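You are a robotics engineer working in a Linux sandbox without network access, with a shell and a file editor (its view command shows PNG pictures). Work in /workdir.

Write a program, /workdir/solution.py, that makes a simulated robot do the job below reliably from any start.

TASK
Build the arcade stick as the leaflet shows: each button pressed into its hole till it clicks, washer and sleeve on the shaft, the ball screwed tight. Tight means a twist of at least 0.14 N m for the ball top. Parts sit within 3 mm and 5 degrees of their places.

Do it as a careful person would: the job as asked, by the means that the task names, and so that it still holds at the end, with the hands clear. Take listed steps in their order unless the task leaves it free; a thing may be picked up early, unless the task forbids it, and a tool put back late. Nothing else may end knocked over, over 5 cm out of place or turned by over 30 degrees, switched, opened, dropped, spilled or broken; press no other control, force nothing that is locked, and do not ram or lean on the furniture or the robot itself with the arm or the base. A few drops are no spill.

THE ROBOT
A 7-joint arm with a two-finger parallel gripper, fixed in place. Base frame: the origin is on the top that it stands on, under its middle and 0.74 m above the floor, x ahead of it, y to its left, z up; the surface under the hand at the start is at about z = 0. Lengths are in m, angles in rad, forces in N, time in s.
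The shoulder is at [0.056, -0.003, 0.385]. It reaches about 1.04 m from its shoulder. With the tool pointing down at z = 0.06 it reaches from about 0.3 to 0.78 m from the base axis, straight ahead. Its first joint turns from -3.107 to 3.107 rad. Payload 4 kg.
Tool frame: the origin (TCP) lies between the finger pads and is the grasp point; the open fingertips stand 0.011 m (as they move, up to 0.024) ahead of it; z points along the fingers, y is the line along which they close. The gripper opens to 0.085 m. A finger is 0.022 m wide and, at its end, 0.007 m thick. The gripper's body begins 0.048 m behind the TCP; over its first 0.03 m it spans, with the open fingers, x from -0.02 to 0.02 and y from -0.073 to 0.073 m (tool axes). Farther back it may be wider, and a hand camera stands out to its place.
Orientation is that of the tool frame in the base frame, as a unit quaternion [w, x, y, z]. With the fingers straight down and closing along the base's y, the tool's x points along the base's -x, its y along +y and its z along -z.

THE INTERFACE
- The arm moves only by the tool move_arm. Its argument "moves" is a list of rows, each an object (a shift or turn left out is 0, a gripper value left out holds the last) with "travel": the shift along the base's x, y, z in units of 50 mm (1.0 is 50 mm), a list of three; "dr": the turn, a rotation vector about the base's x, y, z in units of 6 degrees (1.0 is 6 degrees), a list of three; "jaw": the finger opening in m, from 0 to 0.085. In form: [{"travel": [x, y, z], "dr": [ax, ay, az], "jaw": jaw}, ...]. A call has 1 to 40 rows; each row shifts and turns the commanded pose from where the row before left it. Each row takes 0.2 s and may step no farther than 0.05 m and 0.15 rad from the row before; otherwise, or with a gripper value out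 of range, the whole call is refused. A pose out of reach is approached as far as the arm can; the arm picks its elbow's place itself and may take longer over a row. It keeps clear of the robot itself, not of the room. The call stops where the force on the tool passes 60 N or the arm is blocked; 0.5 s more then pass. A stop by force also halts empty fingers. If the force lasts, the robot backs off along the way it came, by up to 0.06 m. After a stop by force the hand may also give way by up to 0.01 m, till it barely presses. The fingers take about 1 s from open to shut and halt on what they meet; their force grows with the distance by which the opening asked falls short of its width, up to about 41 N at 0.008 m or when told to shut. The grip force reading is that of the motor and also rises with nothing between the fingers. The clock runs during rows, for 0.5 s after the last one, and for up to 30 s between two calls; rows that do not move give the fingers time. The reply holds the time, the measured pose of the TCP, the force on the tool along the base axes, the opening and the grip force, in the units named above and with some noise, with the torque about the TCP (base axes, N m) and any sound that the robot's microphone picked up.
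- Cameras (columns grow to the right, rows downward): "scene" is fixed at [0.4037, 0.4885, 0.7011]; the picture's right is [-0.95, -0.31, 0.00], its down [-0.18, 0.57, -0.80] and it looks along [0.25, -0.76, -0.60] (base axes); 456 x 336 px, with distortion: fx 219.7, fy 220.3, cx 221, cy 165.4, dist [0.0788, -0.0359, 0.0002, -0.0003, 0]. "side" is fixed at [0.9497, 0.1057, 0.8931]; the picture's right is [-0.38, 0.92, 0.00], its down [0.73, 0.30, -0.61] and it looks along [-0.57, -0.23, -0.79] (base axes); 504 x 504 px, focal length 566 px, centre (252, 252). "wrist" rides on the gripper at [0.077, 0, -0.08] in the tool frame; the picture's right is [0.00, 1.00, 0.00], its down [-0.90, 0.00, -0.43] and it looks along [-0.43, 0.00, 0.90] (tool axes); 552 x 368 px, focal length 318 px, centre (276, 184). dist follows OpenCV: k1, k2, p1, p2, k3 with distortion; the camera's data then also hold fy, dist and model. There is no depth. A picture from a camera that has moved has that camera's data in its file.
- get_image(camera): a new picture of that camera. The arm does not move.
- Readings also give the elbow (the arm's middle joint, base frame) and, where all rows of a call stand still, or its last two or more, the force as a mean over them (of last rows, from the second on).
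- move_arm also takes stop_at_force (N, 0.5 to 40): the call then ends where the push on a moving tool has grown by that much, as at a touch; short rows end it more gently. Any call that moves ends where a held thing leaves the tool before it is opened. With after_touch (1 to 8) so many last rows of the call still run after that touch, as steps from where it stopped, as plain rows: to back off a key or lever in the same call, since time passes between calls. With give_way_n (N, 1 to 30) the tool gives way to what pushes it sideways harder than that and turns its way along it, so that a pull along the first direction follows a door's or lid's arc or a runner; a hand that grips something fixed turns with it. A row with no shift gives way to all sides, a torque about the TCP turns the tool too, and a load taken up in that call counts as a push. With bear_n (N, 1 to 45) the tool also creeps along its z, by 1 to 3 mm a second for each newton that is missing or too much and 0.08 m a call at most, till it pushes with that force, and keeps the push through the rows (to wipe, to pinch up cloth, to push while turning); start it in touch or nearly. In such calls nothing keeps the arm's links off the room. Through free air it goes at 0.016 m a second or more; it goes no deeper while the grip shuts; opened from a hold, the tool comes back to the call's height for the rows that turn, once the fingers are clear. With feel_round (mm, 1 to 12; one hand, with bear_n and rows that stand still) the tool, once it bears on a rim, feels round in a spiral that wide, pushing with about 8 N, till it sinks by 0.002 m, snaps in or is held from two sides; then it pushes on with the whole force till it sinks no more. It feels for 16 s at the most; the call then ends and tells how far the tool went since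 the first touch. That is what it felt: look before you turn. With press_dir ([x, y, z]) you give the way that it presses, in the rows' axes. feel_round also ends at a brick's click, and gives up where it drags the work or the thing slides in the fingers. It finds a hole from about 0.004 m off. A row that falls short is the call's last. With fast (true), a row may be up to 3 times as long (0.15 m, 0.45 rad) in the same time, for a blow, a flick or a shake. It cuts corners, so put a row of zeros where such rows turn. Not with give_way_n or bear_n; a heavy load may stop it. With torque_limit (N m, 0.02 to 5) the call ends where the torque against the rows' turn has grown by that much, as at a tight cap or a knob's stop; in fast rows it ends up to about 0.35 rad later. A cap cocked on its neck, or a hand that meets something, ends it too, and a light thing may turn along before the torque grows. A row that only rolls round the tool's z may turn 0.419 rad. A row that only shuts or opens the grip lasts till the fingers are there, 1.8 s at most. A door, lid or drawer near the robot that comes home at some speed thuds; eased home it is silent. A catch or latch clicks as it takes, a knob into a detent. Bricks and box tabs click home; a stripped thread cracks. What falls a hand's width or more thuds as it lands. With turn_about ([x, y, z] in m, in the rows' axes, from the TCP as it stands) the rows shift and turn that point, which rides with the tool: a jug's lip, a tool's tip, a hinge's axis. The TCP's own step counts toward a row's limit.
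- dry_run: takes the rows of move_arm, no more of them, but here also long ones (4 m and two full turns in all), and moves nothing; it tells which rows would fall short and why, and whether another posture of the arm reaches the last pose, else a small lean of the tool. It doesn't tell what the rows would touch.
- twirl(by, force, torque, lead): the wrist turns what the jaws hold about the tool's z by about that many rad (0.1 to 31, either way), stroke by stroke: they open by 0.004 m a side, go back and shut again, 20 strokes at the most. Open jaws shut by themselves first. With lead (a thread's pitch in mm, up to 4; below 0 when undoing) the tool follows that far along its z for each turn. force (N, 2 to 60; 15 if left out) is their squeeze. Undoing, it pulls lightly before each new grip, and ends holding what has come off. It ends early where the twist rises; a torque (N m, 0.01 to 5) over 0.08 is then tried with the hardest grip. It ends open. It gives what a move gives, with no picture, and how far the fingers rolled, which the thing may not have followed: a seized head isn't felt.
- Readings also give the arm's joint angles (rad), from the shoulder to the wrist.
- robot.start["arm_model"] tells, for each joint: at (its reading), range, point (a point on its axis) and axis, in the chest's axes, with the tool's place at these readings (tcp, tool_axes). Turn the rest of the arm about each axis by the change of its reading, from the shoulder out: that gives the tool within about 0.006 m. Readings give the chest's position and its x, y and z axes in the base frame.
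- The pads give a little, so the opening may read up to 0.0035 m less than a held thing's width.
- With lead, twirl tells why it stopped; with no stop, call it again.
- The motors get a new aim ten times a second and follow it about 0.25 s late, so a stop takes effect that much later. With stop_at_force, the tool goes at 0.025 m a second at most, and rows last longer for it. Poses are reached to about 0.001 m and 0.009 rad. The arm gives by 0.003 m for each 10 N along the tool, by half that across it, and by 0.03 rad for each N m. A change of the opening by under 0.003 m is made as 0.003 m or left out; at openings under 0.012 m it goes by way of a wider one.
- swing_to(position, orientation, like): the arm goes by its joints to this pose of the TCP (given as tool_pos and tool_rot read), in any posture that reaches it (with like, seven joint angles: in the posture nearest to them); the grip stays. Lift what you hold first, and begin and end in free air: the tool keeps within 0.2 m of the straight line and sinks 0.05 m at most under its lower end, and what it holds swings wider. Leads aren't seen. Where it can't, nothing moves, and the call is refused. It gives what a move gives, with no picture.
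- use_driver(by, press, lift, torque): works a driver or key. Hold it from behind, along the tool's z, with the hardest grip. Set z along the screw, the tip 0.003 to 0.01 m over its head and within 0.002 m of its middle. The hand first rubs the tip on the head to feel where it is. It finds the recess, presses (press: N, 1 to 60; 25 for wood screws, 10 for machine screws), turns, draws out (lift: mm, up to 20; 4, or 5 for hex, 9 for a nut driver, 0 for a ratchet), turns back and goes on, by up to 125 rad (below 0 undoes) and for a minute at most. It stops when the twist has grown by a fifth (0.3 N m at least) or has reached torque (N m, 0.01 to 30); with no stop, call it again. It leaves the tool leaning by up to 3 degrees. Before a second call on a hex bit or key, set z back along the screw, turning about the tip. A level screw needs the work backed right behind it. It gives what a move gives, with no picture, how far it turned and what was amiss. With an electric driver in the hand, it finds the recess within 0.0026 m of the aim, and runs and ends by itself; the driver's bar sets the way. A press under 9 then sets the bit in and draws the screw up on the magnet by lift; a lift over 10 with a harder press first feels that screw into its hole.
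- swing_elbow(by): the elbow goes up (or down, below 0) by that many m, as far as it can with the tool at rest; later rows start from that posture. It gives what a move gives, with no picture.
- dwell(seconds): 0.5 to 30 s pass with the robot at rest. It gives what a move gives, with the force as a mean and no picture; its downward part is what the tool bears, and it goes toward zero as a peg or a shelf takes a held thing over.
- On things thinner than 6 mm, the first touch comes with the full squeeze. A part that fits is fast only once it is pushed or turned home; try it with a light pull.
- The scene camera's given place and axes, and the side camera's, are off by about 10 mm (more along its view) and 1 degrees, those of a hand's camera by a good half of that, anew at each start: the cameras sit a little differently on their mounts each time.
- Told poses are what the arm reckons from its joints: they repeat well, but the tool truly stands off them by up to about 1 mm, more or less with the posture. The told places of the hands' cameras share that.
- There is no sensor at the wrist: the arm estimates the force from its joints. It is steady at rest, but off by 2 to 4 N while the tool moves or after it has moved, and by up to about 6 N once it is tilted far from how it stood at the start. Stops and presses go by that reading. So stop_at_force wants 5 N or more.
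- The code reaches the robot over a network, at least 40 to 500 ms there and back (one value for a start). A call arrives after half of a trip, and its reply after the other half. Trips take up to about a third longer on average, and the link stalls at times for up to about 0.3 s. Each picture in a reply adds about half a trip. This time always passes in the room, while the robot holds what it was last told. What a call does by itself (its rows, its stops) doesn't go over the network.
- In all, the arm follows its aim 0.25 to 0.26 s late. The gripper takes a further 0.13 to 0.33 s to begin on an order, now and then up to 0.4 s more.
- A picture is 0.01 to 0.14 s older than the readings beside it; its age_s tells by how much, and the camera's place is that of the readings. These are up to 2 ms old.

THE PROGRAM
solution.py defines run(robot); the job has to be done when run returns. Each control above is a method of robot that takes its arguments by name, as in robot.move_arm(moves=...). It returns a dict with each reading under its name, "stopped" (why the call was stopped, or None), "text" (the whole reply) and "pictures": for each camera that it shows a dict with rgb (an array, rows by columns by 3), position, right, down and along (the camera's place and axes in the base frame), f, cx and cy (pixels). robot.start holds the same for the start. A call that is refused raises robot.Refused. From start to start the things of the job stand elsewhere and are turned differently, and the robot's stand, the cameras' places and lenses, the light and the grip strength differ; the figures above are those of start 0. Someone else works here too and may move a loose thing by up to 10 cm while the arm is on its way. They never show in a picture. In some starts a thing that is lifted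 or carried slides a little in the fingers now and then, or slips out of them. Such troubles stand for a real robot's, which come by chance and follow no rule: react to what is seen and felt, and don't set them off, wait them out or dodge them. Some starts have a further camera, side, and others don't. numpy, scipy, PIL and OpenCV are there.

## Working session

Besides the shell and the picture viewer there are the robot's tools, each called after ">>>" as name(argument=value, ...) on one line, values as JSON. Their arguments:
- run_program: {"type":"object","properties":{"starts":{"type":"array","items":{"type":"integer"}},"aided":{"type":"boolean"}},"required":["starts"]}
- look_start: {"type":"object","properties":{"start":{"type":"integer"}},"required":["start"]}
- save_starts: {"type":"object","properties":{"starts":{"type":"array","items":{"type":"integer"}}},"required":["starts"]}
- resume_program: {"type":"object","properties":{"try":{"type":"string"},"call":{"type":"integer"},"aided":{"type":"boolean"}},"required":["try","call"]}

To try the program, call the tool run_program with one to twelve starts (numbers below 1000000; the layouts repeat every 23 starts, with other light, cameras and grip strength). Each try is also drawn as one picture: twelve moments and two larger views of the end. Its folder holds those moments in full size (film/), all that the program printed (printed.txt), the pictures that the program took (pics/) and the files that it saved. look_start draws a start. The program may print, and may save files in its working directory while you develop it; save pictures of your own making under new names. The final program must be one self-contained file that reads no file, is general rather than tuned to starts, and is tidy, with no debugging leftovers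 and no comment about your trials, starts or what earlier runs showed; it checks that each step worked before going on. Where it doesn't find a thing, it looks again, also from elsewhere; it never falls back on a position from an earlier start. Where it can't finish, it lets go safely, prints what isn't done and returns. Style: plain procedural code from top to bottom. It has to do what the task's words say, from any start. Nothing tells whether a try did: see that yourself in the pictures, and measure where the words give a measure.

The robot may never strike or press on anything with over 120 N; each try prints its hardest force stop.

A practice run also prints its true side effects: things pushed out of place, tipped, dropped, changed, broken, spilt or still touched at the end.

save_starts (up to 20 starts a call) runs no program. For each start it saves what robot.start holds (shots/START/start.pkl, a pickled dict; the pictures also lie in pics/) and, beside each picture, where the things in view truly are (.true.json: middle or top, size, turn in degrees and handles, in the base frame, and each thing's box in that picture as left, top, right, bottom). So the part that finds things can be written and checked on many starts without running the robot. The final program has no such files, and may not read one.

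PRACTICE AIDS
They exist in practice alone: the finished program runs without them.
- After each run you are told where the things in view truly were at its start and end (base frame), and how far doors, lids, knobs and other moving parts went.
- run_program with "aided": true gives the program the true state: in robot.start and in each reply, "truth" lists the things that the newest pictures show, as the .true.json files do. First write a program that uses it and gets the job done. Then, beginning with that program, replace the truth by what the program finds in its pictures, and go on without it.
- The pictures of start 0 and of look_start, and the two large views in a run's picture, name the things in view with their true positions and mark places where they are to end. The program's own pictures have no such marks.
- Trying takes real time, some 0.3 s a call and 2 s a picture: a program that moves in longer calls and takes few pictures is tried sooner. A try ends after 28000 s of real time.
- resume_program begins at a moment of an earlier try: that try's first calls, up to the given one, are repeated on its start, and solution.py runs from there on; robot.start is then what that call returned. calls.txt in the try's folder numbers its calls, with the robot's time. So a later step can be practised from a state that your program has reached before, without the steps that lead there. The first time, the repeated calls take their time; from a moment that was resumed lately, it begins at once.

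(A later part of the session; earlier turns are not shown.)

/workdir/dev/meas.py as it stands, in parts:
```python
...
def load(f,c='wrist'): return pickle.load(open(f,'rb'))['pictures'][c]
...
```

>>> run_program(starts=[46,47,48,49,50,51,52,53,54,55,56,57])

```text
start 46: the program ran to its end; ended at 1089 s after 382 calls; force stops 0; side effects: none; picture: runs/025_start46/film.png
truly, at the start (base frame, m): arcade stick case middle [0.375, -0.205, 0.047], turned 180.0 degrees; dust washer middle [0.599, -0.204, 0.016], turned -71.0 degrees; shaft sleeve middle [0.448, -0.341, 0.012], turned -66.0 degrees; red arcade button middle [0.466, -0.046, 0.014], turned -103.0 degrees; yellow arcade button middle [0.581, -0.05, 0.014], turned 109.0 degrees; green arcade button middle [0.346, -0.049, 0.014], turned -31.0 degrees; blue arcade button middle [0.177, -0.249, 0.014], turned 79.0 degrees; blue arcade button middle [0.139, -0.121, 0.014], turned -40.0 degrees; green arcade button middle [0.747, -0.295, 0.014], turned -176.0 degrees; yellow arcade button middle [0.354, -0.353, 0.014], turned 9.0 degrees; red arcade button middle [0.122, -0.385, 0.014], turned -145.0 degrees; small arcade button middle [0.142, -0.449, 0.014], turned 2.0 degrees; ball top middle [0.658, -0.065, 0.016], turned 111.0 degrees; arcade stick leaflet middle [0.408, -0.5, 0.133], turned -179.0 degrees; washer rest middle [0.599, -0.204, 0.007], turned -71.0 degrees; black lotion pump middle [0.033, -0.265, 0.111], slid to -0.0 (shut 0.0, open 0.006)
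truly, at the end (base frame, m): arcade stick case middle [0.375, -0.205, 0.047], turned 180.0 degrees; dust washer middle [0.463, -0.201, 0.058], turned -117.0 degrees; shaft sleeve middle [0.463, -0.201, 0.071], turned 167.0 degrees; red arcade button middle [0.391, -0.213, 0.051], turned -80.0 degrees; yellow arcade button middle [0.351, -0.229, 0.051], turned 112.0 degrees; green arcade button middle [0.311, -0.229, 0.051], turned 49.0 degrees; blue arcade button middle [0.391, -0.169, 0.051], turned 17.0 degrees; blue arcade button middle [0.271, -0.223, 0.051], turned -60.0 degrees; green arcade button middle [0.351, -0.185, 0.051], turned 133.0 degrees; yellow arcade button middle [0.311, -0.185, 0.051], turned -53.0 degrees; red arcade button middle [0.271, -0.179, 0.051], turned 158.0 degrees; small arcade button middle [0.391, -0.271, 0.051], turned -179.0 degrees; ball top middle [0.463, -0.201, 0.1], turned 83.0 degrees; washer rest middle [0.599, -0.204, 0.007], turned -71.0 degrees; arcade stick leaflet middle [0.408, -0.5, 0.133], turned -179.0 degrees
truly, parts that move: black lotion pump slides from 0 (shut) to 6 (open) mm: -0 at the start, -0 to -0 on the way, -0 at the end; red mist button slides from 0 (shut) to 5 (open) mm: -0 at the start, -0 to -0 on the way, -0 at the end; teal mist button slides from 0 (shut) to 5 (open) mm: -0 at the start, -0 to -0 on the way, -0 at the end; long pump slides from 0 (shut) to 20 (open) mm: -0 at the start, -0 to -0 on the way, -0 at the end
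The arcade stick is built.

start 47: the program ran to its end; ended at 915 s after 370 calls; force stops 0; side effects: none; picture: runs/025_start47/film.png
truly, at the start (base frame, m): arcade stick case middle [0.541, 0.192, 0.047], turned -133.0 degrees; dust washer middle [0.767, 0.369, 0.016], turned -56.0 degrees; shaft sleeve middle [0.592, 0.401, 0.012], turned 23.0 degrees; red arcade button middle [0.366, 0.08, 0.014], turned -1.0 degrees; yellow arcade button middle [0.671, 0.386, 0.014], turned 40.0 degrees; green arcade button middle [0.546, -0.008, 0.014], turned 135.0 degrees; blue arcade button middle [0.481, -0.05, 0.014], turned -116.0 degrees; blue arcade button middle [0.394, 0.303, 0.014], turned -45.0 degrees; green arcade button middle [0.617, 0.461, 0.014], turned 176.0 degrees; yellow arcade button middle [0.3, 0.245, 0.014], turned -114.0 degrees; red arcade button middle [0.399, -0.03, 0.014], turned 130.0 degrees; small arcade button middle [0.428, 0.039, 0.014], turned -174.0 degrees; ball top middle [0.819, 0.236, 0.016], turned -80.0 degrees; red mist button middle [0.322, -0.131, 0.111], slid to -0.0 (shut 0.0, open 0.005); black lotion pump middle [0.352, -0.093, 0.111], slid to -0.0 (shut 0.0, open 0.006); teal mist button middle [0.288, -0.165, 0.111], slid to -0.0 (shut 0.0, open 0.005)
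truly, at the end (base frame, m): arcade stick case middle [0.541, 0.192, 0.047], turned -133.0 degrees; dust washer middle [0.598, 0.259, 0.058], turned -57.0 degrees; shaft sleeve middle [0.598, 0.259, 0.071], turned -11.0 degrees; red arcade button middle [0.558, 0.198, 0.051], turned 30.0 degrees; yellow arcade button middle [0.542, 0.158, 0.051], turned 60.0 degrees; green arcade button middle [0.51, 0.189, 0.051], turned 148.0 degrees; blue arcade button middle [0.526, 0.229, 0.051], turned 169.0 degrees; blue arcade button middle [0.482, 0.104, 0.051], turned 5.0 degrees; green arcade button middle [0.514, 0.129, 0.051], turned -158.0 degrees; yellow arcade button middle [0.482, 0.16, 0.051], turned -109.0 degrees; red arcade button middle [0.45, 0.135, 0.051], turned 96.0 degrees; small arcade button middle [0.6, 0.158, 0.051], turned 162.0 degrees; ball top middle [0.598, 0.259, 0.1], turned -170.0 degrees; washer rest middle [0.767, 0.369, 0.007], turned -56.0 degrees; arcade stick leaflet middle [0.749, -0.036, 0.133], turned -135.0 degrees
truly, parts that move: red mist button slides from 0 (shut) to 5 (open) mm: -0 at the start, -0 to -0 on the way, -0 at the end; black lotion pump slides from 0 (shut) to 6 (open) mm: -0 at the start, -0 to -0 on the way, -0 at the end; teal mist button slides from 0 (shut) to 5 (open) mm: -0 at the start, -0 to -0 on the way, -0 at the end
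The arcade stick is built.

start 48: the program ran to its end; ended at 1054 s after 401 calls; force stops 0; side effects: none; picture: runs/025_start48/film.png
truly, at the start (base frame, m): arcade stick case middle [0.525, -0.255, 0.047], turned 180.0 degrees; dust washer middle [0.74, -0.358, 0.016], turned -90.0 degrees; shaft sleeve middle [0.677, -0.025, 0.012], turned 2.0 degrees; red arcade button middle [0.532, -0.061, 0.014], turned -142.0 degrees; yellow arcade button middle [0.754, -0.198, 0.014], turned 96.0 degrees; green arcade button middle [0.482, -0.419, 0.014], turned -49.0 degrees; blue arcade button middle [0.234, -0.394, 0.014], turned 45.0 degrees; blue arcade button middle [0.445, -0.008, 0.014], turned -92.0 degrees; green arcade button middle [0.718, -0.266, 0.014], turned -58.0 degrees; yellow arcade button middle [0.312, -0.18, 0.014], turned 86.0 degrees; red arcade button middle [0.612, -0.091, 0.014], turned 165.0 degrees; small arcade button middle [0.324, -0.401, 0.014], turned -41.0 degrees; ball top middle [0.841, -0.41, 0.016], turned -110.0 degrees
truly, at the end (base frame, m): arcade stick case middle [0.525, -0.255, 0.047], turned 180.0 degrees; dust washer middle [0.613, -0.252, 0.058], turned -117.0 degrees; shaft sleeve middle [0.613, -0.251, 0.071], turned -20.0 degrees; red arcade button middle [0.541, -0.263, 0.051], turned -154.0 degrees; yellow arcade button middle [0.461, -0.235, 0.051], turned 112.0 degrees; green arcade button middle [0.501, -0.235, 0.051], turned 65.0 degrees; blue arcade button middle [0.541, -0.219, 0.051], turned -8.0 degrees; blue arcade button middle [0.421, -0.273, 0.051], turned -27.0 degrees; green arcade button middle [0.461, -0.279, 0.051], turned -61.0 degrees; yellow arcade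 button middle [0.501, -0.279, 0.051], turned 87.0 degrees; red arcade button middle [0.421, -0.229, 0.051], turned 102.0 degrees; small arcade button middle [0.541, -0.321, 0.051], turned -120.0 degrees; ball top middle [0.613, -0.251, 0.1], turned 42.0 degrees; washer rest middle [0.74, -0.358, 0.007], turned -90.0 degrees; arcade stick leaflet middle [0.564, -0.555, 0.133], turned -180.0 degrees
truly, parts that move: black lotion pump slides from 0 (shut) to 6 (open) mm: -0 at the start, -0 to -0 on the way, -0 at the end; red mist button slides from 0 (shut) to 5 (open) mm: -0 at the start, -0 to -0 on the way, -0 at the end; teal mist button slides from 0 (shut) to 5 (open) mm: -0 at the start, -0 to -0 on the way, -0 at the end
The arcade stick is built.

start 49: the program ran to its end; ended at 941 s after 379 calls; force stops 0; side effects: none; picture: runs/025_start49/film.png
truly, at the start (base frame, m): arcade stick case middle [0.429, -0.269, 0.047], turned -178.0 degrees; dust washer middle [0.651, -0.234, 0.016], turned -82.0 degrees; shaft sleeve middle [0.709, -0.387, 0.012], turned -117.0 degrees; red arcade button middle [0.607, -0.117, 0.014], turned 57.0 degrees; yellow arcade button middle [0.616, -0.004, 0.014], turned 48.0 degrees; green arcade button middle [0.317, -0.03, 0.014], turned -161.0 degrees; blue arcade button middle [0.474, -0.102, 0.014], turned 8.0 degrees; blue arcade button middle [0.222, -0.251, 0.014], turned -149.0 degrees; green arcade button middle [0.737, -0.159, 0.014], turned -39.0 degrees; yellow arcade button middle [0.146, -0.246, 0.014], turned -118.0 degrees; red arcade button middle [0.292, -0.088, 0.014], turned -20.0 degrees; small arcade button middle [0.209, -0.397, 0.014], turned 179.0 degrees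; ball top middle [0.623, -0.401, 0.016], turned 163.0 degrees; arcade stick leaflet middle [0.478, -0.55, 0.133], turned 178.0 degrees; washer rest middle [0.651, -0.234, 0.007], turned -82.0 degrees; black lotion pump middle [0.083, -0.315, 0.111], slid to -0.0 (shut 0.0, open 0.006)
truly, at the end (base frame, m): arcade stick case middle [0.429, -0.269, 0.047], turned -179.0 degrees; dust washer middle [0.517, -0.263, 0.058], turned -110.0 degrees; shaft sleeve middle [0.517, -0.263, 0.071], turned 104.0 degrees; red arcade button middle [0.325, -0.245, 0.051], turned -8.0 degrees; yellow arcade button middle [0.406, -0.293, 0.051], turned 65.0 degrees; green arcade button middle [0.405, -0.249, 0.051], turned 120.0 degrees; blue arcade button middle [0.326, -0.289, 0.051], turned 66.0 degrees; blue arcade button middle [0.444, -0.232, 0.051], turned 105.0 degrees; green arcade button middle [0.366, -0.294, 0.051], turned 29.0 degrees; yellow arcade button middle [0.365, -0.25, 0.051], turned -180.0 degrees; red arcade button middle [0.446, -0.276, 0.051], turned -143.0 degrees; small arcade button middle [0.447, -0.334, 0.051], turned 82.0 degrees; ball top middle [0.517, -0.262, 0.1], turned -128.0 degrees; washer rest middle [0.651, -0.234, 0.007], turned -82.0 degrees; arcade stick leaflet middle [0.478, -0.55, 0.133], turned 178.0 degrees
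truly, parts that move: black lotion pump slides from 0 (shut) to 6 (open) mm: -0 at the start, -0 to -0 on the way, -0 at the end; red mist button slides from 0 (shut) to 5 (open) mm: -0 at the start, -0 to -0 on the way, -0 at the end
The arcade stick is built.

start 50: the program ran to its end; ended at 1102 s after 410 calls; force stops 0; side effects: none; picture: runs/025_start50/film.png
truly, at the start (base frame, m): arcade stick case middle [0.622, 0.262, 0.047], turned -135.0 degrees; dust washer middle [0.765, 0.467, 0.016], turned -24.0 degrees; shaft sleeve middle [0.555, 0.427, 0.012], turned 29.0 degrees; red arcade button middle [0.456, 0.149, 0.014], turned -126.0 degrees; yellow arcade button middle [0.615, 0.513, 0.014], turned 122.0 degrees; green arcade button middle [0.452, 0.057, 0.014], turned -159.0 degrees; blue arcade button middle [0.65, 0.09, 0.014], turned -71.0 degrees; blue arcade button middle [0.701, 0.131, 0.014], turned 55.0 degrees; green arcade button middle [0.929, 0.432, 0.014], turned -119.0 degrees; yellow arcade button middle [0.399, 0.337, 0.014], turned 138.0 degrees; red arcade button middle [0.511, 0.028, 0.014], turned -161.0 degrees; small arcade button middle [0.598, 0.043, 0.014], turned -180.0 degrees; ball top middle [0.498, 0.401, 0.016], turned 170.0 degrees; travel set leaflet middle [0.455, -0.306, 0.133], turned -135.0 degrees; red mist button middle [0.393, -0.06, 0.111], slid to -0.0 (shut 0.0, open 0.005); teal mist button middle [0.359, -0.094, 0.111], slid to -0.0 (shut 0.0, open 0.005)
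truly, at the end (base frame, m): arcade stick case middle [0.622, 0.262, 0.047], turned -135.0 degrees; dust washer middle [0.682, 0.326, 0.058], turned -59.0 degrees; shaft sleeve middle [0.681, 0.327, 0.071], turned 75.0 degrees; red arcade button middle [0.53, 0.207, 0.051], turned -171.0 degrees; yellow arcade button middle [0.563, 0.231, 0.051], turned 111.0 degrees; green arcade button middle [0.591, 0.259, 0.051], turned -142.0 degrees; blue arcade button middle [0.608, 0.299, 0.051], turned 123.0 degrees; blue arcade button middle [0.561, 0.176, 0.051], turned -71.0 degrees; green arcade button middle [0.594, 0.2, 0.051], turned -16.0 degrees; yellow arcade button middle [0.622, 0.228, 0.051], turned 157.0 degrees; red arcade button middle [0.639, 0.268, 0.051], turned -102.0 degrees; small arcade button middle [0.68, 0.227, 0.051], turned 141.0 degrees; ball top middle [0.681, 0.327, 0.1], turned -175.0 degrees; washer rest middle [0.765, 0.467, 0.007], turned -24.0 degrees; arcade stick leaflet middle [0.804, 0.044, 0.133], turned -135.0 degrees
truly, parts that move: red mist button slides from 0 (shut) to 5 (open) mm: -0 at the start, -0 to -0 on the way, -0 at the end; teal mist button slides from 0 (shut) to 5 (open) mm: -0 at the start, -0 to -0 on the way, -0 at the end; black lotion pump slides from 0 (shut) to 6 (open) mm: -0 at the start, -0 to -0 on the way, -0 at the end
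The arcade stick is built.

start 51: the program ran to its end; ended at 967 s after 406 calls; force stops 0; side effects: none; picture: runs/025_start51/film.png
truly, at the start (base frame, m): arcade stick case middle [0.425, -0.255, 0.047], turned -180.0 degrees; dust washer middle [0.656, -0.294, 0.016], turned -57.0 degrees; shaft sleeve middle [0.554, -0.382, 0.012], turned 55.0 degrees; red arcade button middle [0.487, -0.069, 0.014], turned 118.0 degrees; yellow arcade button middle [0.635, -0.085, 0.014], turned -125.0 degrees; green arcade button middle [0.344, -0.093, 0.014], turned 26.0 degrees; blue arcade button middle [0.408, -0.391, 0.014], turned 106.0 degrees; blue arcade button middle [0.205, -0.312, 0.014], turned 38.0 degrees; green arcade button middle [0.702, -0.38, 0.014], turned 27.0 degrees; yellow arcade button middle [0.227, -0.171, 0.014], turned -157.0 degrees; red arcade button middle [0.155, -0.402, 0.014], turned -100.0 degrees; small arcade button middle [0.222, -0.392, 0.014], turned -128.0 degrees; ball top middle [0.63, -0.214, 0.016], turned 47.0 degrees; washer rest middle [0.656, -0.294, 0.007], turned -57.0 degrees
truly, at the end (base frame, m): arcade stick case middle [0.425, -0.255, 0.047], turned -180.0 degrees; dust washer middle [0.513, -0.251, 0.058], turned -110.0 degrees; shaft sleeve middle [0.513, -0.251, 0.071], turned -97.0 degrees; red arcade button middle [0.441, -0.263, 0.051], turned 102.0 degrees; yellow arcade button middle [0.361, -0.235, 0.051], turned -121.0 degrees; green arcade button middle [0.401, -0.235, 0.051], turned -10.0 degrees; blue arcade button middle [0.321, -0.273, 0.051], turned -6.0 degrees; blue arcade button middle [0.441, -0.219, 0.051], turned -13.0 degrees; green arcade button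 middle [0.361, -0.279, 0.051], turned -86.0 degrees; yellow arcade button middle [0.401, -0.279, 0.051], turned -122.0 degrees; red arcade button middle [0.321, -0.229, 0.051], turned -155.0 degrees; small arcade button middle [0.441, -0.321, 0.051], turned 149.0 degrees; ball top middle [0.513, -0.251, 0.1], turned -121.0 degrees; washer rest middle [0.656, -0.294, 0.007], turned -57.0 degrees; arcade stick leaflet middle [0.481, -0.534, 0.133], turned -178.0 degrees
truly, parts that move: black lotion pump slides from 0 (shut) to 6 (open) mm: -0 at the start, -0 to -0 on the way, -0 at the end; red mist button slides from 0 (shut) to 5 (open) mm: -0 at the start, -0 to -0 on the way, -0 at the end; teal mist button slides from 0 (shut) to 5 (open) mm: -0 at the start, -0 to -0 on the way, -0 at the end
The arcade stick is built.

start 52: the program ran to its end; ended at 983 s after 410 calls; force stops 0; side effects: none; picture: runs/025_start52/film.png
truly, at the start (base frame, m): arcade stick case middle [0.617, 0.259, 0.047], turned -136.0 degrees; dust washer middle [0.862, 0.411, 0.016], turned -34.0 degrees; shaft sleeve middle [0.825, 0.359, 0.012], turned 22.0 degrees; red arcade button middle [0.333, 0.184, 0.014], turned 56.0 degrees; yellow arcade button middle [0.777, 0.476, 0.014], turned -105.0 degrees; green arcade button middle [0.563, 0.04, 0.014], turned 31.0 degrees; blue arcade button middle [0.392, 0.121, 0.014], turned -47.0 degrees; blue arcade button middle [0.64, 0.071, 0.014], turned -147.0 degrees; green arcade button middle [0.442, 0.288, 0.014], turned 107.0 degrees; yellow arcade button middle [0.578, -0.065, 0.014], turned 27.0 degrees; red arcade button middle [0.459, 0.135, 0.014], turned -20.0 degrees; small arcade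 button middle [0.38, 0.316, 0.014], turned -136.0 degrees; ball top middle [0.484, 0.399, 0.016], turned 10.0 degrees; black lotion pump middle [0.423, -0.022, 0.111], slid to -0.0 (shut 0.0, open 0.006); red mist button middle [0.393, -0.06, 0.111], slid to -0.0 (shut 0.0, open 0.005); black lotion top middle [0.426, -0.026, 0.053], turned 135.0 degrees
truly, at the end (base frame, m): arcade stick case middle [0.617, 0.259, 0.047], turned -136.0 degrees; dust washer middle [0.677, 0.323, 0.058], turned -40.0 degrees; shaft sleeve middle [0.677, 0.324, 0.071], turned 5.0 degrees; red arcade button middle [0.634, 0.265, 0.051], turned 11.0 degrees; yellow arcade button middle [0.616, 0.225, 0.051], turned -71.0 degrees; green arcade button middle [0.588, 0.197, 0.051], turned -37.0 degrees; blue arcade button middle [0.603, 0.296, 0.051], turned -78.0 degrees; blue arcade button middle [0.555, 0.174, 0.051], turned 85.0 degrees; green arcade button middle [0.586, 0.257, 0.051], turned -118.0 degrees; yellow arcade button middle [0.557, 0.229, 0.051], turned -46.0 degrees; red arcade button middle [0.524, 0.206, 0.051], turned -39.0 degrees; small arcade button middle [0.674, 0.223, 0.051], turned -96.0 degrees; ball top middle [0.677, 0.323, 0.1], turned -47.0 degrees; washer rest middle [0.862, 0.411, 0.007], turned -34.0 degrees; arcade stick leaflet middle [0.823, 0.061, 0.133], turned -135.0 degrees
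truly, parts that move: black lotion pump slides from 0 (shut) to 6 (open) mm: -0 at the start, -0 to -0 on the way, -0 at the end; red mist button slides from 0 (shut) to 5 (open) mm: -0 at the start, -0 to -0 on the way, -0 at the end; teal mist button slides from 0 (shut) to 5 (open) mm: -0 at the start, -0 to -0 on the way, -0 at the end
The arcade stick is built.

start 53: the program ran to its end; ended at 1009 s after 384 calls; force stops 0; side effects: none; picture: runs/025_start53/film.png
truly, at the start (base frame, m): arcade stick case middle [0.2, -0.479, 0.047], turned 135.0 degrees; dust washer middle [0.269, -0.727, 0.016], turned -139.0 degrees; shaft sleeve middle [0.036, -0.528, 0.012], turned 5.0 degrees; red arcade button middle [0.338, -0.381, 0.014], turned -155.0 degrees; yellow arcade button middle [0.455, -0.629, 0.014], turned 85.0 degrees; green arcade button middle [0.037, -0.34, 0.014], turned 8.0 degrees; blue arcade button middle [0.13, -0.221, 0.014], turned -99.0 degrees; blue arcade button middle [0.258, -0.295, 0.014], turned 114.0 degrees; green arcade button middle [0.394, -0.751, 0.014], turned 136.0 degrees; yellow arcade button middle [0.194, -0.256, 0.014], turned 56.0 degrees; red arcade button middle [0.064, -0.278, 0.014], turned -104.0 degrees; small arcade button middle [-0.047, -0.465, 0.014], turned -143.0 degrees; ball top middle [0.375, -0.607, 0.016], turned 168.0 degrees; black lotion pump middle [-0.093, -0.281, 0.111], slid to -0.0 (shut 0.0, open 0.006); black lotion top middle [-0.097, -0.285, 0.053], turned 45.0 degrees; red mist button middle [-0.131, -0.251, 0.111], slid to -0.0 (shut 0.0, open 0.005)
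truly, at the end (base frame, m): arcade stick case middle [0.2, -0.479, 0.047], turned 135.0 degrees; dust washer middle [0.265, -0.538, 0.058], turned -141.0 degrees; shaft sleeve middle [0.265, -0.538, 0.071], turned -134.0 degrees; red arcade button middle [0.145, -0.386, 0.051], turned 172.0 degrees; yellow arcade button middle [0.169, -0.419, 0.051], turned 92.0 degrees; green arcade button middle [0.197, -0.447, 0.051], turned 105.0 degrees; blue arcade button middle [0.237, -0.465, 0.051], turned -121.0 degrees; blue arcade button middle [0.114, -0.417, 0.051], turned 167.0 degrees; green arcade button middle [0.138, -0.45, 0.051], turned 131.0 degrees; yellow arcade button middle [0.166, -0.478, 0.051], turned 81.0 degrees; red arcade button middle [0.206, -0.496, 0.051], turned -127.0 degrees; small arcade button middle [0.165, -0.536, 0.051], turned 127.0 degrees; ball top middle [0.265, -0.538, 0.1], turned -177.0 degrees; washer rest middle [0.269, -0.727, 0.007], turned -139.0 degrees; arcade stick leaflet middle [0.051, -0.73, 0.133], turned 135.0 degrees
truly, parts that move: black lotion pump slides from 0 (shut) to 6 (open) mm: -0 at the start, -0 to -0 on the way, -0 at the end; red mist button slides from 0 (shut) to 5 (open) mm: -0 at the start, -0 to -0 on the way, -0 at the end
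The arcade stick is built.

start 54: the program ran to its end; ended at 941 s after 371 calls; force stops 0; side effects: none; picture: runs/025_start54/film.png
truly, at the start (base frame, m): arcade stick case middle [0.472, -0.166, 0.047], turned -96.0 degrees; dust washer middle [0.698, -0.311, 0.016], turned -72.0 degrees; shaft sleeve middle [0.781, -0.274, 0.012], turned 112.0 degrees; red arcade button middle [0.316, -0.16, 0.014], turned 24.0 degrees; yellow arcade button middle [0.704, -0.096, 0.014], turned -117.0 degrees; green arcade button middle [0.246, -0.166, 0.014], turned -126.0 degrees; blue arcade button middle [0.273, -0.331, 0.014], turned -119.0 degrees; blue arcade button middle [0.209, -0.302, 0.014], turned 99.0 degrees; green arcade button middle [0.641, -0.212, 0.014], turned 31.0 degrees; yellow arcade button middle [0.227, -0.435, 0.014], turned -7.0 degrees; red arcade button middle [0.416, -0.36, 0.014], turned -155.0 degrees; small arcade button middle [0.313, -0.386, 0.014], turned -9.0 degrees; ball top middle [0.507, -0.394, 0.016], turned 81.0 degrees; arcade stick leaflet middle [0.48, -0.554, 0.133], turned -179.0 degrees; black lotion pump middle [0.133, -0.315, 0.111], slid to -0.0 (shut 0.0, open 0.006); washer rest middle [0.698, -0.311, 0.007], turned -72.0 degrees
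truly, at the end (base frame, m): arcade stick case middle [0.472, -0.165, 0.047], turned -96.0 degrees; dust washer middle [0.477, -0.077, 0.058], turned -95.0 degrees; shaft sleeve middle [0.477, -0.078, 0.071], turned -78.0 degrees; red arcade button middle [0.481, -0.15, 0.051], turned -7.0 degrees; yellow arcade button middle [0.493, -0.192, 0.051], turned -166.0 degrees; green arcade button middle [0.488, -0.232, 0.051], turned -169.0 degrees; blue arcade button middle [0.438, -0.146, 0.051], turned -102.0 degrees; blue arcade button middle [0.478, -0.271, 0.051], turned 122.0 degrees; green arcade button middle [0.449, -0.187, 0.051], turned -7.0 degrees; yellow arcade button middle [0.445, -0.227, 0.051], turned -48.0 degrees; red arcade button middle [0.434, -0.266, 0.051], turned 163.0 degrees; small arcade button middle [0.539, -0.157, 0.051], turned -110.0 degrees; ball top middle [0.477, -0.078, 0.1], turned -46.0 degrees; washer rest middle [0.698, -0.311, 0.007], turned -72.0 degrees; teal cover middle [0.15, -0.22, 0.014], turned -90.0 degrees; black lotion pump middle [0.133, -0.315, 0.111], slid to -0.0 (shut 0.0, open 0.006)
truly, parts that move: black lotion pump slides from 0 (shut) to 6 (open) mm: -0 at the start, -0 to -0 on the way, -0 at the end; red mist button slides from 0 (shut) to 5 (open) mm: -0 at the start, -0 to -0 on the way, -0 at the end; teal mist button slides from 0 (shut) to 5 (open) mm: -0 at the start, -0 to -0 on the way, -0 at the end
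The arcade stick is built.

start 55: the program ran to its end; ended at 1547 s after 689 calls; force stops 0; side effects: none; picture: runs/025_start55/film.png
truly, at the start (base frame, m): arcade stick case middle [0.511, -0.267, 0.047], turned -93.0 degrees; dust washer middle [0.748, -0.283, 0.016], turned -99.0 degrees; shaft sleeve middle [0.35, -0.17, 0.012], turned 83.0 degrees; red arcade button middle [0.211, -0.197, 0.014], turned -10.0 degrees; yellow arcade button middle [0.742, -0.102, 0.014], turned -135.0 degrees; green arcade button middle [0.434, -0.031, 0.014], turned 154.0 degrees; blue arcade button middle [0.362, -0.389, 0.014], turned 100.0 degrees; blue arcade button middle [0.243, -0.352, 0.014], turned 146.0 degrees; green arcade button middle [0.796, -0.407, 0.014], turned -141.0 degrees; yellow arcade button middle [0.297, -0.185, 0.014], turned -161.0 degrees; red arcade button middle [0.275, -0.263, 0.014], turned 68.0 degrees; small arcade button middle [0.326, -0.332, 0.014], turned 40.0 degrees; ball top middle [0.73, -0.191, 0.016], turned 153.0 degrees
truly, at the end (base frame, m): arcade stick case middle [0.511, -0.267, 0.047], turned -93.0 degrees; dust washer middle [0.513, -0.179, 0.058], turned -93.0 degrees; shaft sleeve middle [0.512, -0.179, 0.071], turned 72.0 degrees; red arcade button middle [0.479, -0.37, 0.051], turned -38.0 degrees; yellow arcade button middle [0.487, -0.33, 0.051], turned -35.0 degrees; green arcade button middle [0.49, -0.29, 0.051], turned 163.0 degrees; blue arcade button middle [0.523, -0.372, 0.051], turned 119.0 degrees; blue arcade button middle [0.476, -0.249, 0.051], turned 116.0 degrees; green arcade button middle [0.531, -0.333, 0.051], turned 152.0 degrees; yellow arcade button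 middle [0.533, -0.293, 0.051], turned 95.0 degrees; red arcade button middle [0.52, -0.252, 0.051], turned 63.0 degrees; small arcade button middle [0.578, -0.255, 0.051], turned 31.0 degrees; ball top middle [0.512, -0.179, 0.1], turned -172.0 degrees; washer rest middle [0.748, -0.283, 0.007], turned -99.0 degrees; arcade stick leaflet middle [0.515, -0.551, 0.133], turned -179.0 degrees; black lotion pump middle [0.133, -0.315, 0.111], slid to -0.0 (shut 0.0, open 0.006)
truly, parts that move: black lotion pump slides from 0 (shut) to 6 (open) mm: -0 at the start, -0 to -0 on the way, -0 at the end; red mist button slides from 0 (shut) to 5 (open) mm: -0 at the start, -0 to -0 on the way, -0 at the end; teal mist button slides from 0 (shut) to 5 (open) mm: -0 at the start, -0 to -0 on the way, -0 at the end
The arcade stick is built.

start 56: the program ran to its end; ended at 1034 s after 441 calls; force stops 0; side effects: none; picture: runs/025_start56/film.png
truly, at the start (base frame, m): arcade stick case middle [0.525, -0.255, 0.047], turned -180.0 degrees; dust washer middle [0.758, -0.273, 0.016], turned -70.0 degrees; shaft sleeve middle [0.605, -0.121, 0.012], turned 118.0 degrees; red arcade button middle [0.313, -0.137, 0.014], turned -167.0 degrees; yellow arcade button middle [0.767, -0.387, 0.014], turned 103.0 degrees; green arcade button middle [0.323, -0.28, 0.014], turned 169.0 degrees; blue arcade button middle [0.423, -0.41, 0.014], turned -31.0 degrees; blue arcade button middle [0.288, -0.209, 0.014], turned 115.0 degrees; green arcade button middle [0.878, -0.283, 0.014], turned -133.0 degrees; yellow arcade button middle [0.414, -0.073, 0.014], turned -66.0 degrees; red arcade button middle [0.367, -0.011, 0.014], turned -69.0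 degrees; small arcade button middle [0.223, -0.403, 0.014], turned 117.0 degrees; ball top middle [0.503, -0.026, 0.016], turned 35.0 degrees; black lotion pump middle [0.183, -0.315, 0.111], slid to -0.0 (shut 0.0, open 0.006); black lotion top middle [0.183, -0.32, 0.053], turned 90.0 degrees; washer rest middle [0.758, -0.273, 0.007], turned -70.0 degrees
truly, at the end (base frame, m): arcade stick case middle [0.525, -0.255, 0.047], turned -180.0 degrees; dust washer middle [0.613, -0.251, 0.058], turned -113.0 degrees; shaft sleeve middle [0.613, -0.251, 0.071], turned -1.0 degrees; red arcade button middle [0.541, -0.263, 0.051], turned 153.0 degrees; yellow arcade button middle [0.501, -0.279, 0.051], turned 159.0 degrees; green arcade button middle [0.501, -0.235, 0.051], turned -119.0 degrees; blue arcade button middle [0.421, -0.273, 0.051], turned -164.0 degrees; blue arcade button middle [0.541, -0.219, 0.051], turned 72.0 degrees; green arcade button middle [0.461, -0.279, 0.051], turned -120.0 degrees; yellow arcade button middle [0.461, -0.235, 0.051], turned -34.0 degrees; red arcade button middle [0.421, -0.229, 0.051], turned -77.0 degrees; small arcade button middle [0.541, -0.321, 0.051], turned -92.0 degrees; ball top middle [0.613, -0.251, 0.1], turned 16.0 degrees; washer rest middle [0.758, -0.273, 0.007], turned -70.0 degrees; arcade stick leaflet middle [0.507, -0.558, 0.133], turned -180.0 degrees
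truly, parts that move: black lotion pump slides from 0 (shut) to 6 (open) mm: -0 at the start, -0 to -0 on the way, -0 at the end; red mist button slides from 0 (shut) to 5 (open) mm: -0 at the start, -0 to -0 on the way, -0 at the end; teal mist button slides from 0 (shut) to 5 (open) mm: -0 at the start, -0 to -0 on the way, -0 at the end
The arcade stick is built.

start 57: the program ran to its end; ended at 1022 s after 382 calls; force stops 0; side effects: none; picture: runs/025_start57/film.png
truly, at the start (base frame, m): arcade stick case middle [0.51, -0.263, 0.047], turned 178.0 degrees; dust washer middle [0.784, -0.3, 0.016], turned -112.0 degrees; shaft sleeve middle [0.81, -0.412, 0.012], turned 6.0 degrees; red arcade button middle [0.273, -0.233, 0.014], turned 147.0 degrees; yellow arcade button middle [0.648, -0.083, 0.014], turned 58.0 degrees; green arcade button middle [0.325, -0.31, 0.014], turned 173.0 degrees; blue arcade button middle [0.286, -0.103, 0.014], turned -97.0 degrees; blue arcade button middle [0.201, -0.165, 0.014], turned 84.0 degrees; green arcade button middle [0.777, -0.156, 0.014], turned -107.0 degrees; yellow arcade button middle [0.372, -0.069, 0.014], turned 132.0 degrees; red arcade button middle [0.255, -0.342, 0.014], turned -40.0 degrees; small arcade button middle [0.279, -0.428, 0.014], turned 97.0 degrees; ball top middle [0.571, -0.089, 0.016], turned -25.0 degrees
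truly, at the end (base frame, m): arcade stick case middle [0.51, -0.263, 0.047], turned 178.0 degrees; dust washer middle [0.599, -0.263, 0.058], turned -115.0 degrees; shaft sleeve middle [0.598, -0.262, 0.071], turned 31.0 degrees; red arcade button middle [0.407, -0.233, 0.051], turned 92.0 degrees; yellow arcade button middle [0.485, -0.286, 0.051], turned 104.0 degrees; green arcade button middle [0.487, -0.242, 0.051], turned -118.0 degrees; blue arcade button middle [0.406, -0.277, 0.051], turned -97.0 degrees; blue arcade button middle [0.528, -0.228, 0.051], turned 48.0 degrees; green arcade button middle [0.445, -0.285, 0.051], turned -85.0 degrees; yellow arcade button middle [0.447, -0.241, 0.051], turned 171.0 degrees; red arcade button middle [0.526, -0.272, 0.051], turned -50.0 degrees; small arcade button middle [0.524, -0.33, 0.051], turned 9.0 degrees; ball top middle [0.598, -0.263, 0.1], turned 38.0 degrees; washer rest middle [0.784, -0.3, 0.007], turned -112.0 degrees; arcade stick leaflet middle [0.547, -0.554, 0.133], turned -179.0 degrees; black lotion pump middle [0.183, -0.315, 0.111], slid to -0.0 (shut 0.0, open 0.006)
truly, parts that move: black lotion pump slides from 0 (shut) to 6 (open) mm: -0 at the start, -0 to -0 on the way, -0 at the end; red mist button slides from 0 (shut) to 5 (open) mm: -0 at the start, -0 to -0 on the way, -0 at the end; teal mist button slides from 0 (shut) to 5 (open) mm: -0 at the start, -0 to -0 on the way, -0 at the end
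The arcade stick is built.
```

```bash
cd /workdir && ls runs/025_start55 && head -5 runs/025_start55/calls.txt && wc -l runs/025_start*/calls.txt && ls runs/025_start55/pics | wc -l && for d in runs/025_start*; do echo $d $(ls $d/pics | grep -c png) thud:$(grep -ci thud $d/calls.txt) snap:$(grep -ci snap $d/calls.txt) twirl:$(grep -c twirl $d/calls.txt); done
```

```text
calls.txt
film
film.png
pics
printed.txt
solution.py
1 0.8 s move_arm
2 5.5 s swing_to
3 10.2 s swing_to
4 10.3 s get_image
5 12.6 s swing_to
   382 runs/025_start46/calls.txt
   370 runs/025_start47/calls.txt
   401 runs/025_start48/calls.txt
   379 runs/025_start49/calls.txt
   410 runs/025_start50/calls.txt
   406 runs/025_start51/calls.txt
   410 runs/025_start52/calls.txt
   384 runs/025_start53/calls.txt
   371 runs/025_start54/calls.txt
   689 runs/025_start55/calls.txt
   441 runs/025_start56/calls.txt
   382 runs/025_start57/calls.txt
  5025 total
298
runs/025_start46 78 thud:0 snap:0 twirl:7
runs/025_start47 72 thud:0 snap:0 twirl:7
runs/025_start48 79 thud:0 snap:0 twirl:7
runs/025_start49 81 thud:0 snap:0 twirl:7
runs/025_start50 81 thud:0 snap:0 twirl:7
runs/025_start51 89 thud:0 snap:0 twirl:6
runs/025_start52 81 thud:0 snap:0 twirl:7
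runs/025_start53 78 thud:0 snap:0 twirl:7
runs/025_start54 75 thud:0 snap:0 twirl:7
runs/025_start55 149 thud:0 snap:0 twirl:7
runs/025_start56 93 thud:0 snap:0 twirl:7
runs/025_start57 77 thud:0 snap:0 twirl:7
```

View /workdir/runs/025_start55/film.png

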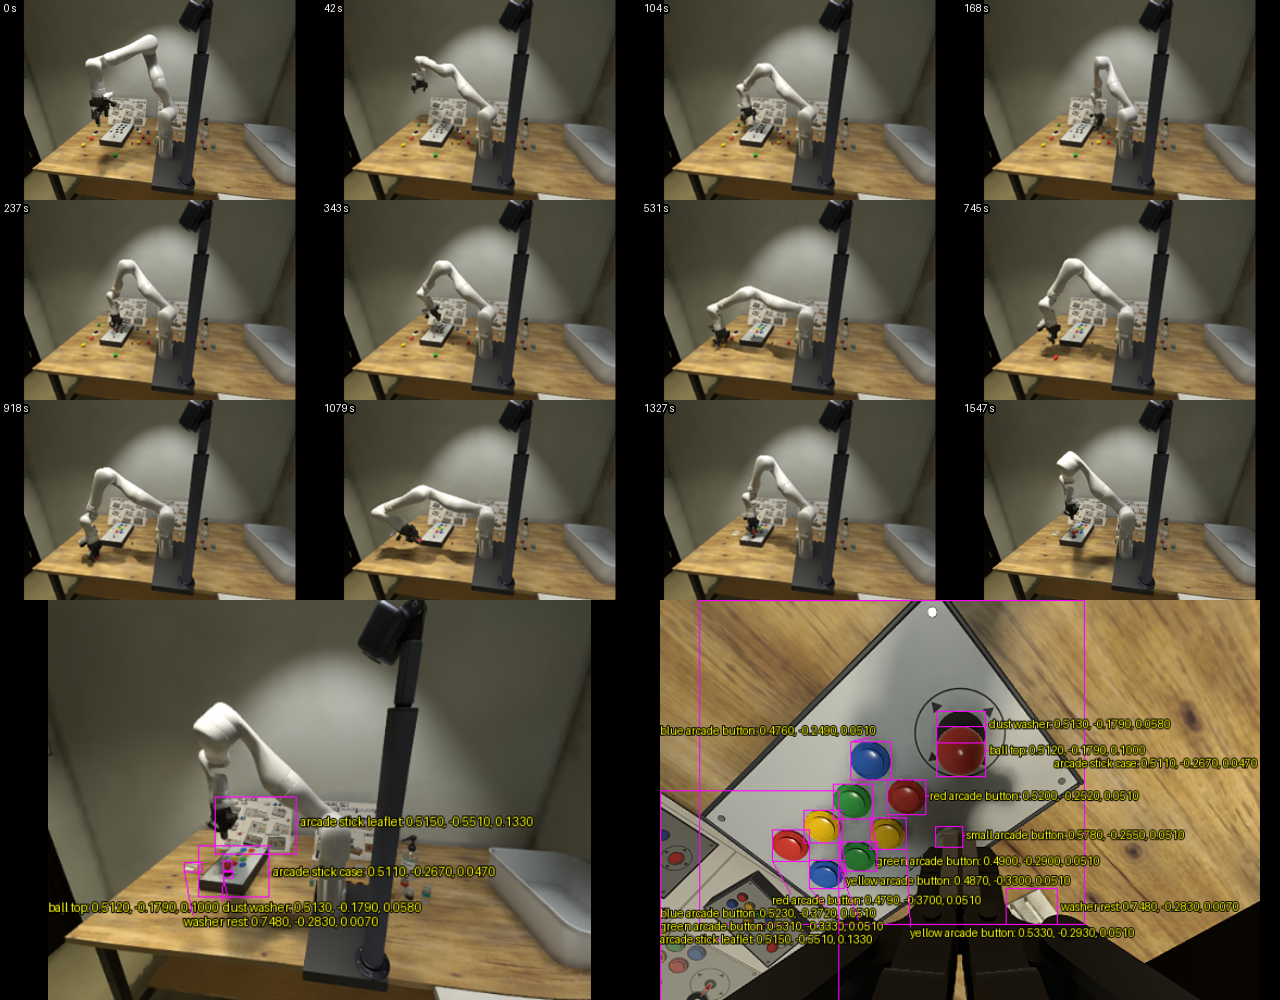

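```bash
cd /workdir && cat > dev/sheet.py <<'E'
import sys,glob,cv2,numpy as np,re
run=sys.argv[1]; a,b=int(sys.argv[2]),int(sys.argv[3]); cols=int(sys.argv[4]) if len(sys.argv)>4 else 7
fs=sorted(glob.glob(f'runs/{run}/pics/*wrist.png'))
times=[l.split() for l in open(f'runs/{run}/calls.txt') if 'get_image' in l]
off=len(fs)-len(times)
ims=[]
w=1600//cols; h=w*2//3
for i,f in list(enumerate(fs))[a:b]:
    im=cv2.resize(cv2.imread(f),(w,h),interpolation=cv2.INTER_AREA)
    t=times[i-off] if i>=off else ['0','0']
    cv2.putText(im,f'{i} c{t[0]} {float(t[1]):.0f}s',(3,13),0,0.45,(0,0,0),3);cv2.putText(im,f'{i} c{t[0]} {float(t[1]):.0f}s',(3,13),0,0.45,(255,255,255),1)
    ims.append(im)
while len(ims)%cols: ims.append(np.zeros_like(ims[0]))
cv2.imwrite('view/a.png',np.vstack([np.hstack(ims[i:i+cols]) for i in range(0,len(ims),cols)]))
print(len(fs),off)
E
python dev/sheet.py 025_start55 58 128 8; ls runs/025_start55/pics | head -5
```

```text
147 1
000_scene.json
000_scene.png
000_side.json
000_side.png
000_wrist.json
```

View /workdir/view/a.png

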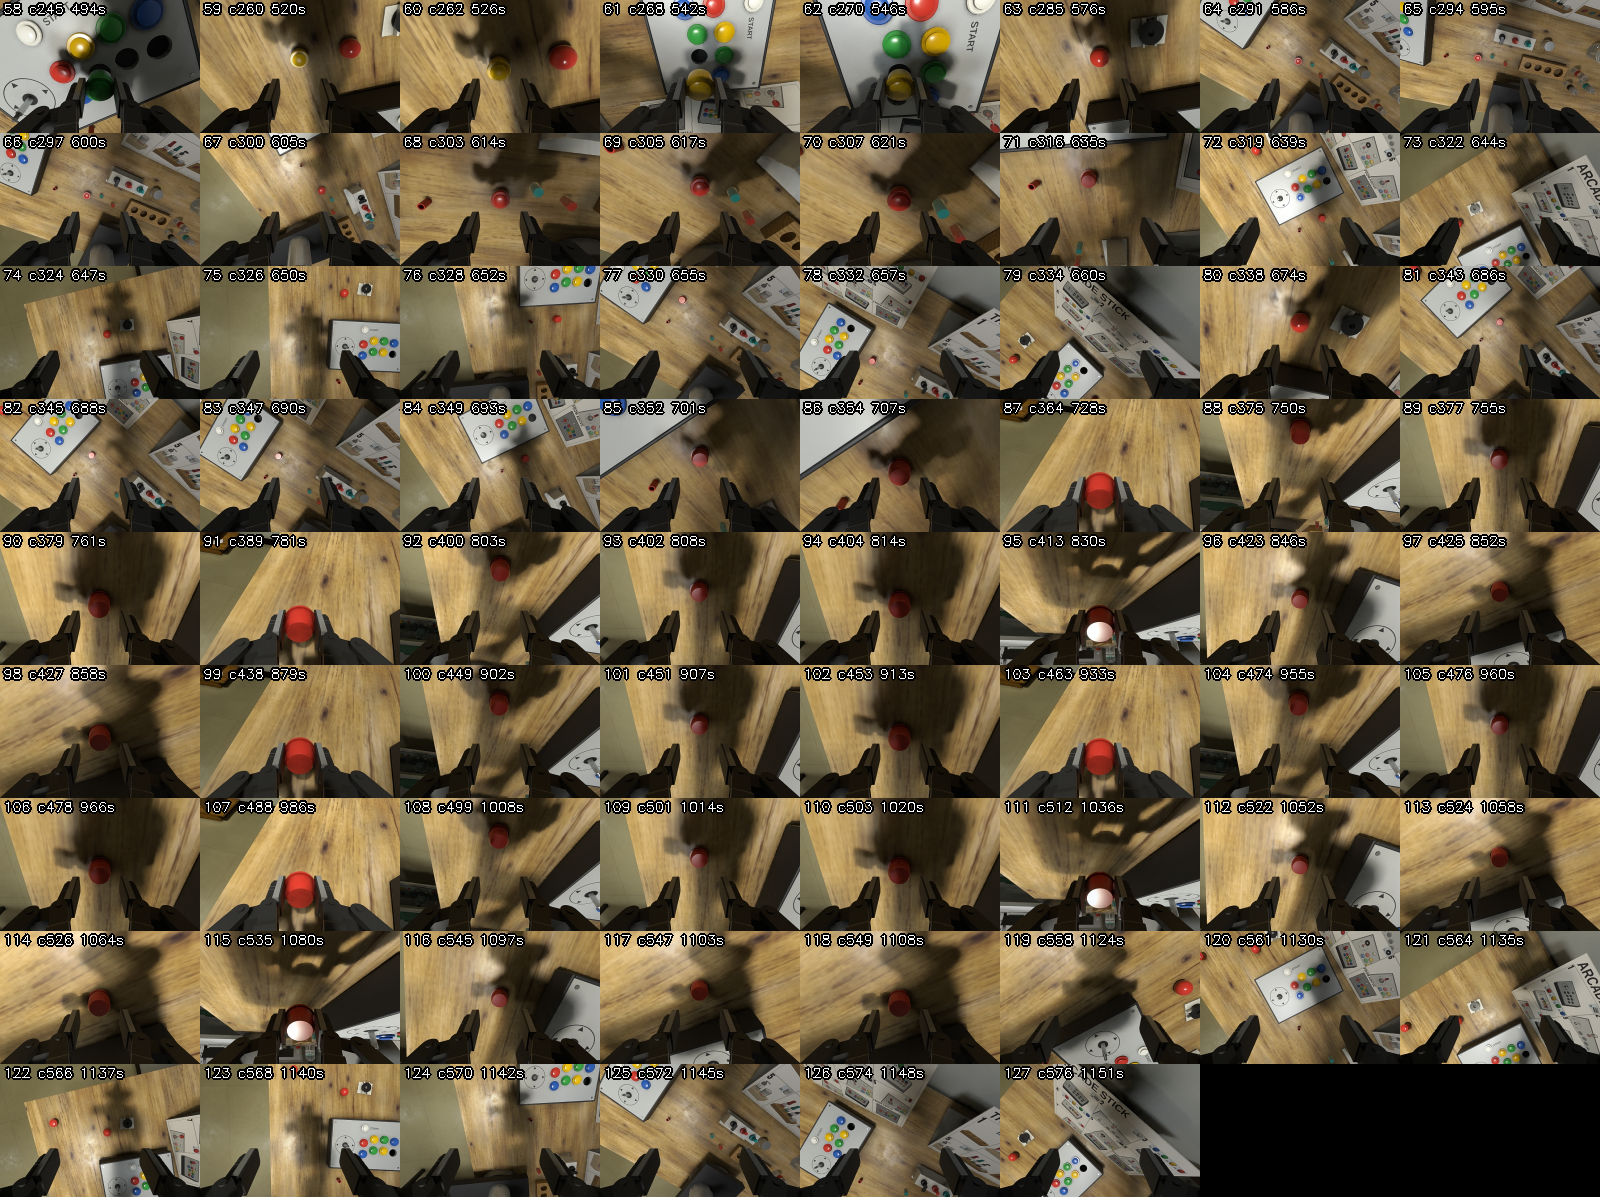

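```bash
cd /workdir && python - <<'E'
import glob,json,numpy as np
fs=sorted(glob.glob('runs/025_start55/pics/*wrist.json'))
for i,f in list(enumerate(fs))[84:140]:
    d=json.load(open(f))
    al=np.array(d['along']);dn=np.array(d['down']);r=np.array(d['right'])
    z=np.cos(.44)*al-np.sin(.44)*dn; x=-np.sin(.44)*al-np.cos(.44)*dn
    p=np.array(d['position'])-0.077*x+0.08*z
    print(i,f[-14:],p.round(3),'lean',round(np.arctan2(x[2],-z[2]),2),'yaw',round(np.arctan2(x[1],x[0]),2))
E
sed -n 355,392p runs/025_start55/calls.txt | tr '\n' ';'; echo; sed -n 545,562p runs/025_start55/calls.txt | tr '\n' ';'
```

```text
84 393_wrist.json [ 0.397 -0.186  0.401] lean 0.3 yaw -0.5
85 396_wrist.json [ 0.348 -0.283  0.122] lean -0.01 yaw -0.6
86 399_wrist.json [ 0.347 -0.283  0.066] lean -0.01 yaw -0.6
87 409_wrist.json [0.537 0.003 0.068] lean 1.0 yaw 0.26
88 421_wrist.json [0.557 0.008 0.118] lean -0.41 yaw 0.25
89 423_wrist.json [0.563 0.008 0.112] lean -0.0 yaw 0.01
90 425_wrist.json [0.563 0.008 0.067] lean -0.0 yaw 0.01
91 435_wrist.json [0.537 0.004 0.068] lean 0.99 yaw 0.26
92 447_wrist.json [0.555 0.008 0.118] lean -0.31 yaw 0.25
93 449_wrist.json [0.563 0.009 0.112] lean -0.01 yaw 0.02
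94 451_wrist.json [0.563 0.009 0.067] lean -0.0 yaw 0.02
95 461_wrist.json [ 0.563 -0.044  0.071] lean -0.66 yaw 0.25
96 471_wrist.json [ 0.551 -0.047  0.116] lean 0.09 yaw 0.25
97 473_wrist.json [ 0.546 -0.048  0.112] lean -0.01 yaw 1.12
98 475_wrist.json [ 0.546 -0.048  0.067] lean -0.01 yaw 1.12
99 487_wrist.json [0.537 0.003 0.067] lean 0.99 yaw 0.26
100 498_wrist.json [0.556 0.008 0.118] lean -0.31 yaw 0.25
101 500_wrist.json [0.562 0.01  0.112] lean -0.01 yaw 0.02
102 502_wrist.json [0.562 0.01  0.067] lean -0.01 yaw 0.02
103 513_wrist.json [0.537 0.003 0.068] lean 1.0 yaw 0.26
104 524_wrist.json [0.556 0.008 0.118] lean -0.31 yaw 0.26
105 526_wrist.json [0.561 0.011 0.112] lean -0.01 yaw 0.02
106 528_wrist.json [0.561 0.011 0.067] lean -0.01 yaw 0.02
107 539_wrist.json [0.537 0.004 0.068] lean 1.0 yaw 0.26
108 550_wrist.json [0.556 0.008 0.117] lean -0.31 yaw 0.25
109 552_wrist.json [0.562 0.011 0.112] lean -0.0 yaw 0.02
110 554_wrist.json [0.562 0.01  0.067] lean -0.0 yaw 0.02
111 564_wrist.json [ 0.563 -0.044  0.07 ] lean -0.66 yaw 0.26
112 574_wrist.json [ 0.55  -0.047  0.116] lean 0.09 yaw 0.25
113 576_wrist.json [ 0.546 -0.05   0.112] lean -0.0 yaw 1.12
114 578_wrist.json [ 0.546 -0.049  0.067] lean -0.0 yaw 1.12
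115 588_wrist.json [ 0.563 -0.043  0.071] lean -0.67 yaw 0.25
116 598_wrist.json [ 0.551 -0.047  0.117] lean 0.09 yaw 0.25
117 600_wrist.json [ 0.546 -0.049  0.112] lean -0.01 yaw 1.12
118 602_wrist.json [ 0.546 -0.049  0.067] lean -0.01 yaw 1.12
119 611_wrist.json [ 0.56  -0.067  0.152] lean 0.02 yaw 1.01
120 614_wrist.json [ 0.471 -0.247  0.399] lean 0.35 yaw -0.53
121 617_wrist.json [ 0.716 -0.391  0.396] lean 0.39 yaw -0.53
122 620_wrist.json [ 0.733 -0.16   0.397] lean 0.4 yaw -0.23
123 622_wrist.json [ 0.555 -0.001  0.397] lean 0.4 yaw -0.0
124 624_wrist.json [ 0.404 -0.041  0.41 ] lean 0.15 yaw -0.11
125 626_wrist.json [ 0.259 -0.284  0.41 ] lean 0.14 yaw -0.95
126 628_wrist.json [ 0.298 -0.436  0.396] lean 0.39 yaw -1.07
127 630_wrist.json [ 0.522 -0.516  0.396] lean 0.39 yaw -0.83
128 634_wrist.json [0.775 0.019 0.398] lean 0.34 yaw 0.03
129 636_wrist.json [0.818 0.019 0.124] lean 0.2 yaw 0.03
130 638_wrist.json [0.817 0.02  0.078] lean 0.2 yaw 0.03
131 645_wrist.json [ 0.481 -0.368  0.161] lean 0.2 yaw -2.47
132 648_wrist.json [ 0.482 -0.367  0.103] lean 0.2 yaw -2.47
133 663_wrist.json [ 0.745 -0.285  0.116] lean 0.09 yaw -0.39
134 665_wrist.json [ 0.746 -0.284  0.071] lean 0.09 yaw -0.39
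135 674_wrist.json [ 0.511 -0.179  0.14 ] lean 0.09 yaw -0.37
136 676_wrist.json [ 0.509 -0.179  0.12 ] lean 0.09 yaw -0.38
137 684_wrist.json [ 0.509 -0.179  0.135] lean 0.09 yaw -0.38
138 689_wrist.json [ 0.348 -0.171  0.118] lean -0.01 yaw -0.18
139 691_wrist.json [ 0.348 -0.171  0.073] lean -0.01 yaw -0.18
355 710.7 s move_arm;356 713.0 s move_arm;357 714.4 s move_arm;358 715.8 s move_arm;359 717.8 s move_arm;360 719.9 s swing_to;361 723.0 s swing_to;362 726.1 s swing_to;363 727.4 s move_arm;364 727.5 s get_image;365 730.0 s move_arm;366 733.0 s move_arm;367 734.2 s move_arm;368 735.4 s move_arm;369 736.9 s move_arm;370 738.4 s move_arm;371 741.7 s swing_to;372 745.0 s swing_to;373 748.2 s swing_to;374 749.5 s move_arm;375 749.6 s get_image;376 755.1 s swing_to;377 755.2 s get_image;378 760.9 s move_arm;379 761.0 s get_image;380 764.3 s move_arm;381 766.5 s move_arm;382 768.1 s move_arm;383 769.6 s move_arm;384 771.4 s move_arm;385 774.2 s swing_to;386 777.0 s swing_to;387 779.7 s swing_to;388 780.9 s move_arm;389 781.1 s get_image;390 783.5 s move_arm;391 786.5 s move_arm;392 787.7 s move_arm;
545 1096.6 s get_image;546 1102.6 s swing_to;547 1102.7 s get_image;548 1108.3 s move_arm;549 1108.5 s get_image;550 1112.0 s move_arm;551 1114.2 s move_arm;552 1115.8 s move_arm;553 1117.3 s move_arm;554 1119.3 s move_arm;555 1121.0 s swing_to;556 1121.9 s move_arm;557 1124.1 s move_arm;558 1124.2 s get_image;559 1125.5 s move_arm;560 1129.5 s swing_to;561 1129.6 s get_image;562 1132.0 s swing_to;
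```

```bash
cd /workdir && python - <<'E'
import glob,cv2,numpy as np
fs=sorted(glob.glob('runs/025_start55/pics/*wrist.png'))
ims=[]
for i in (86,87,88,90,91,94,95,96,118,119,128,129,130,131,132,133):
    im=cv2.imread(fs[i]); im=cv2.resize(im,(414,276),interpolation=cv2.INTER_AREA)
    im=np.uint8(255*(im/255.)**0.7)
    cv2.putText(im,str(i),(3,16),0,0.6,(255,255,255),2); ims.append(im)
cv2.imwrite('view/a.png',np.vstack([np.hstack(ims[i:i+4]) for i in range(0,16,4)]))
E
```

```text
(no output)
```

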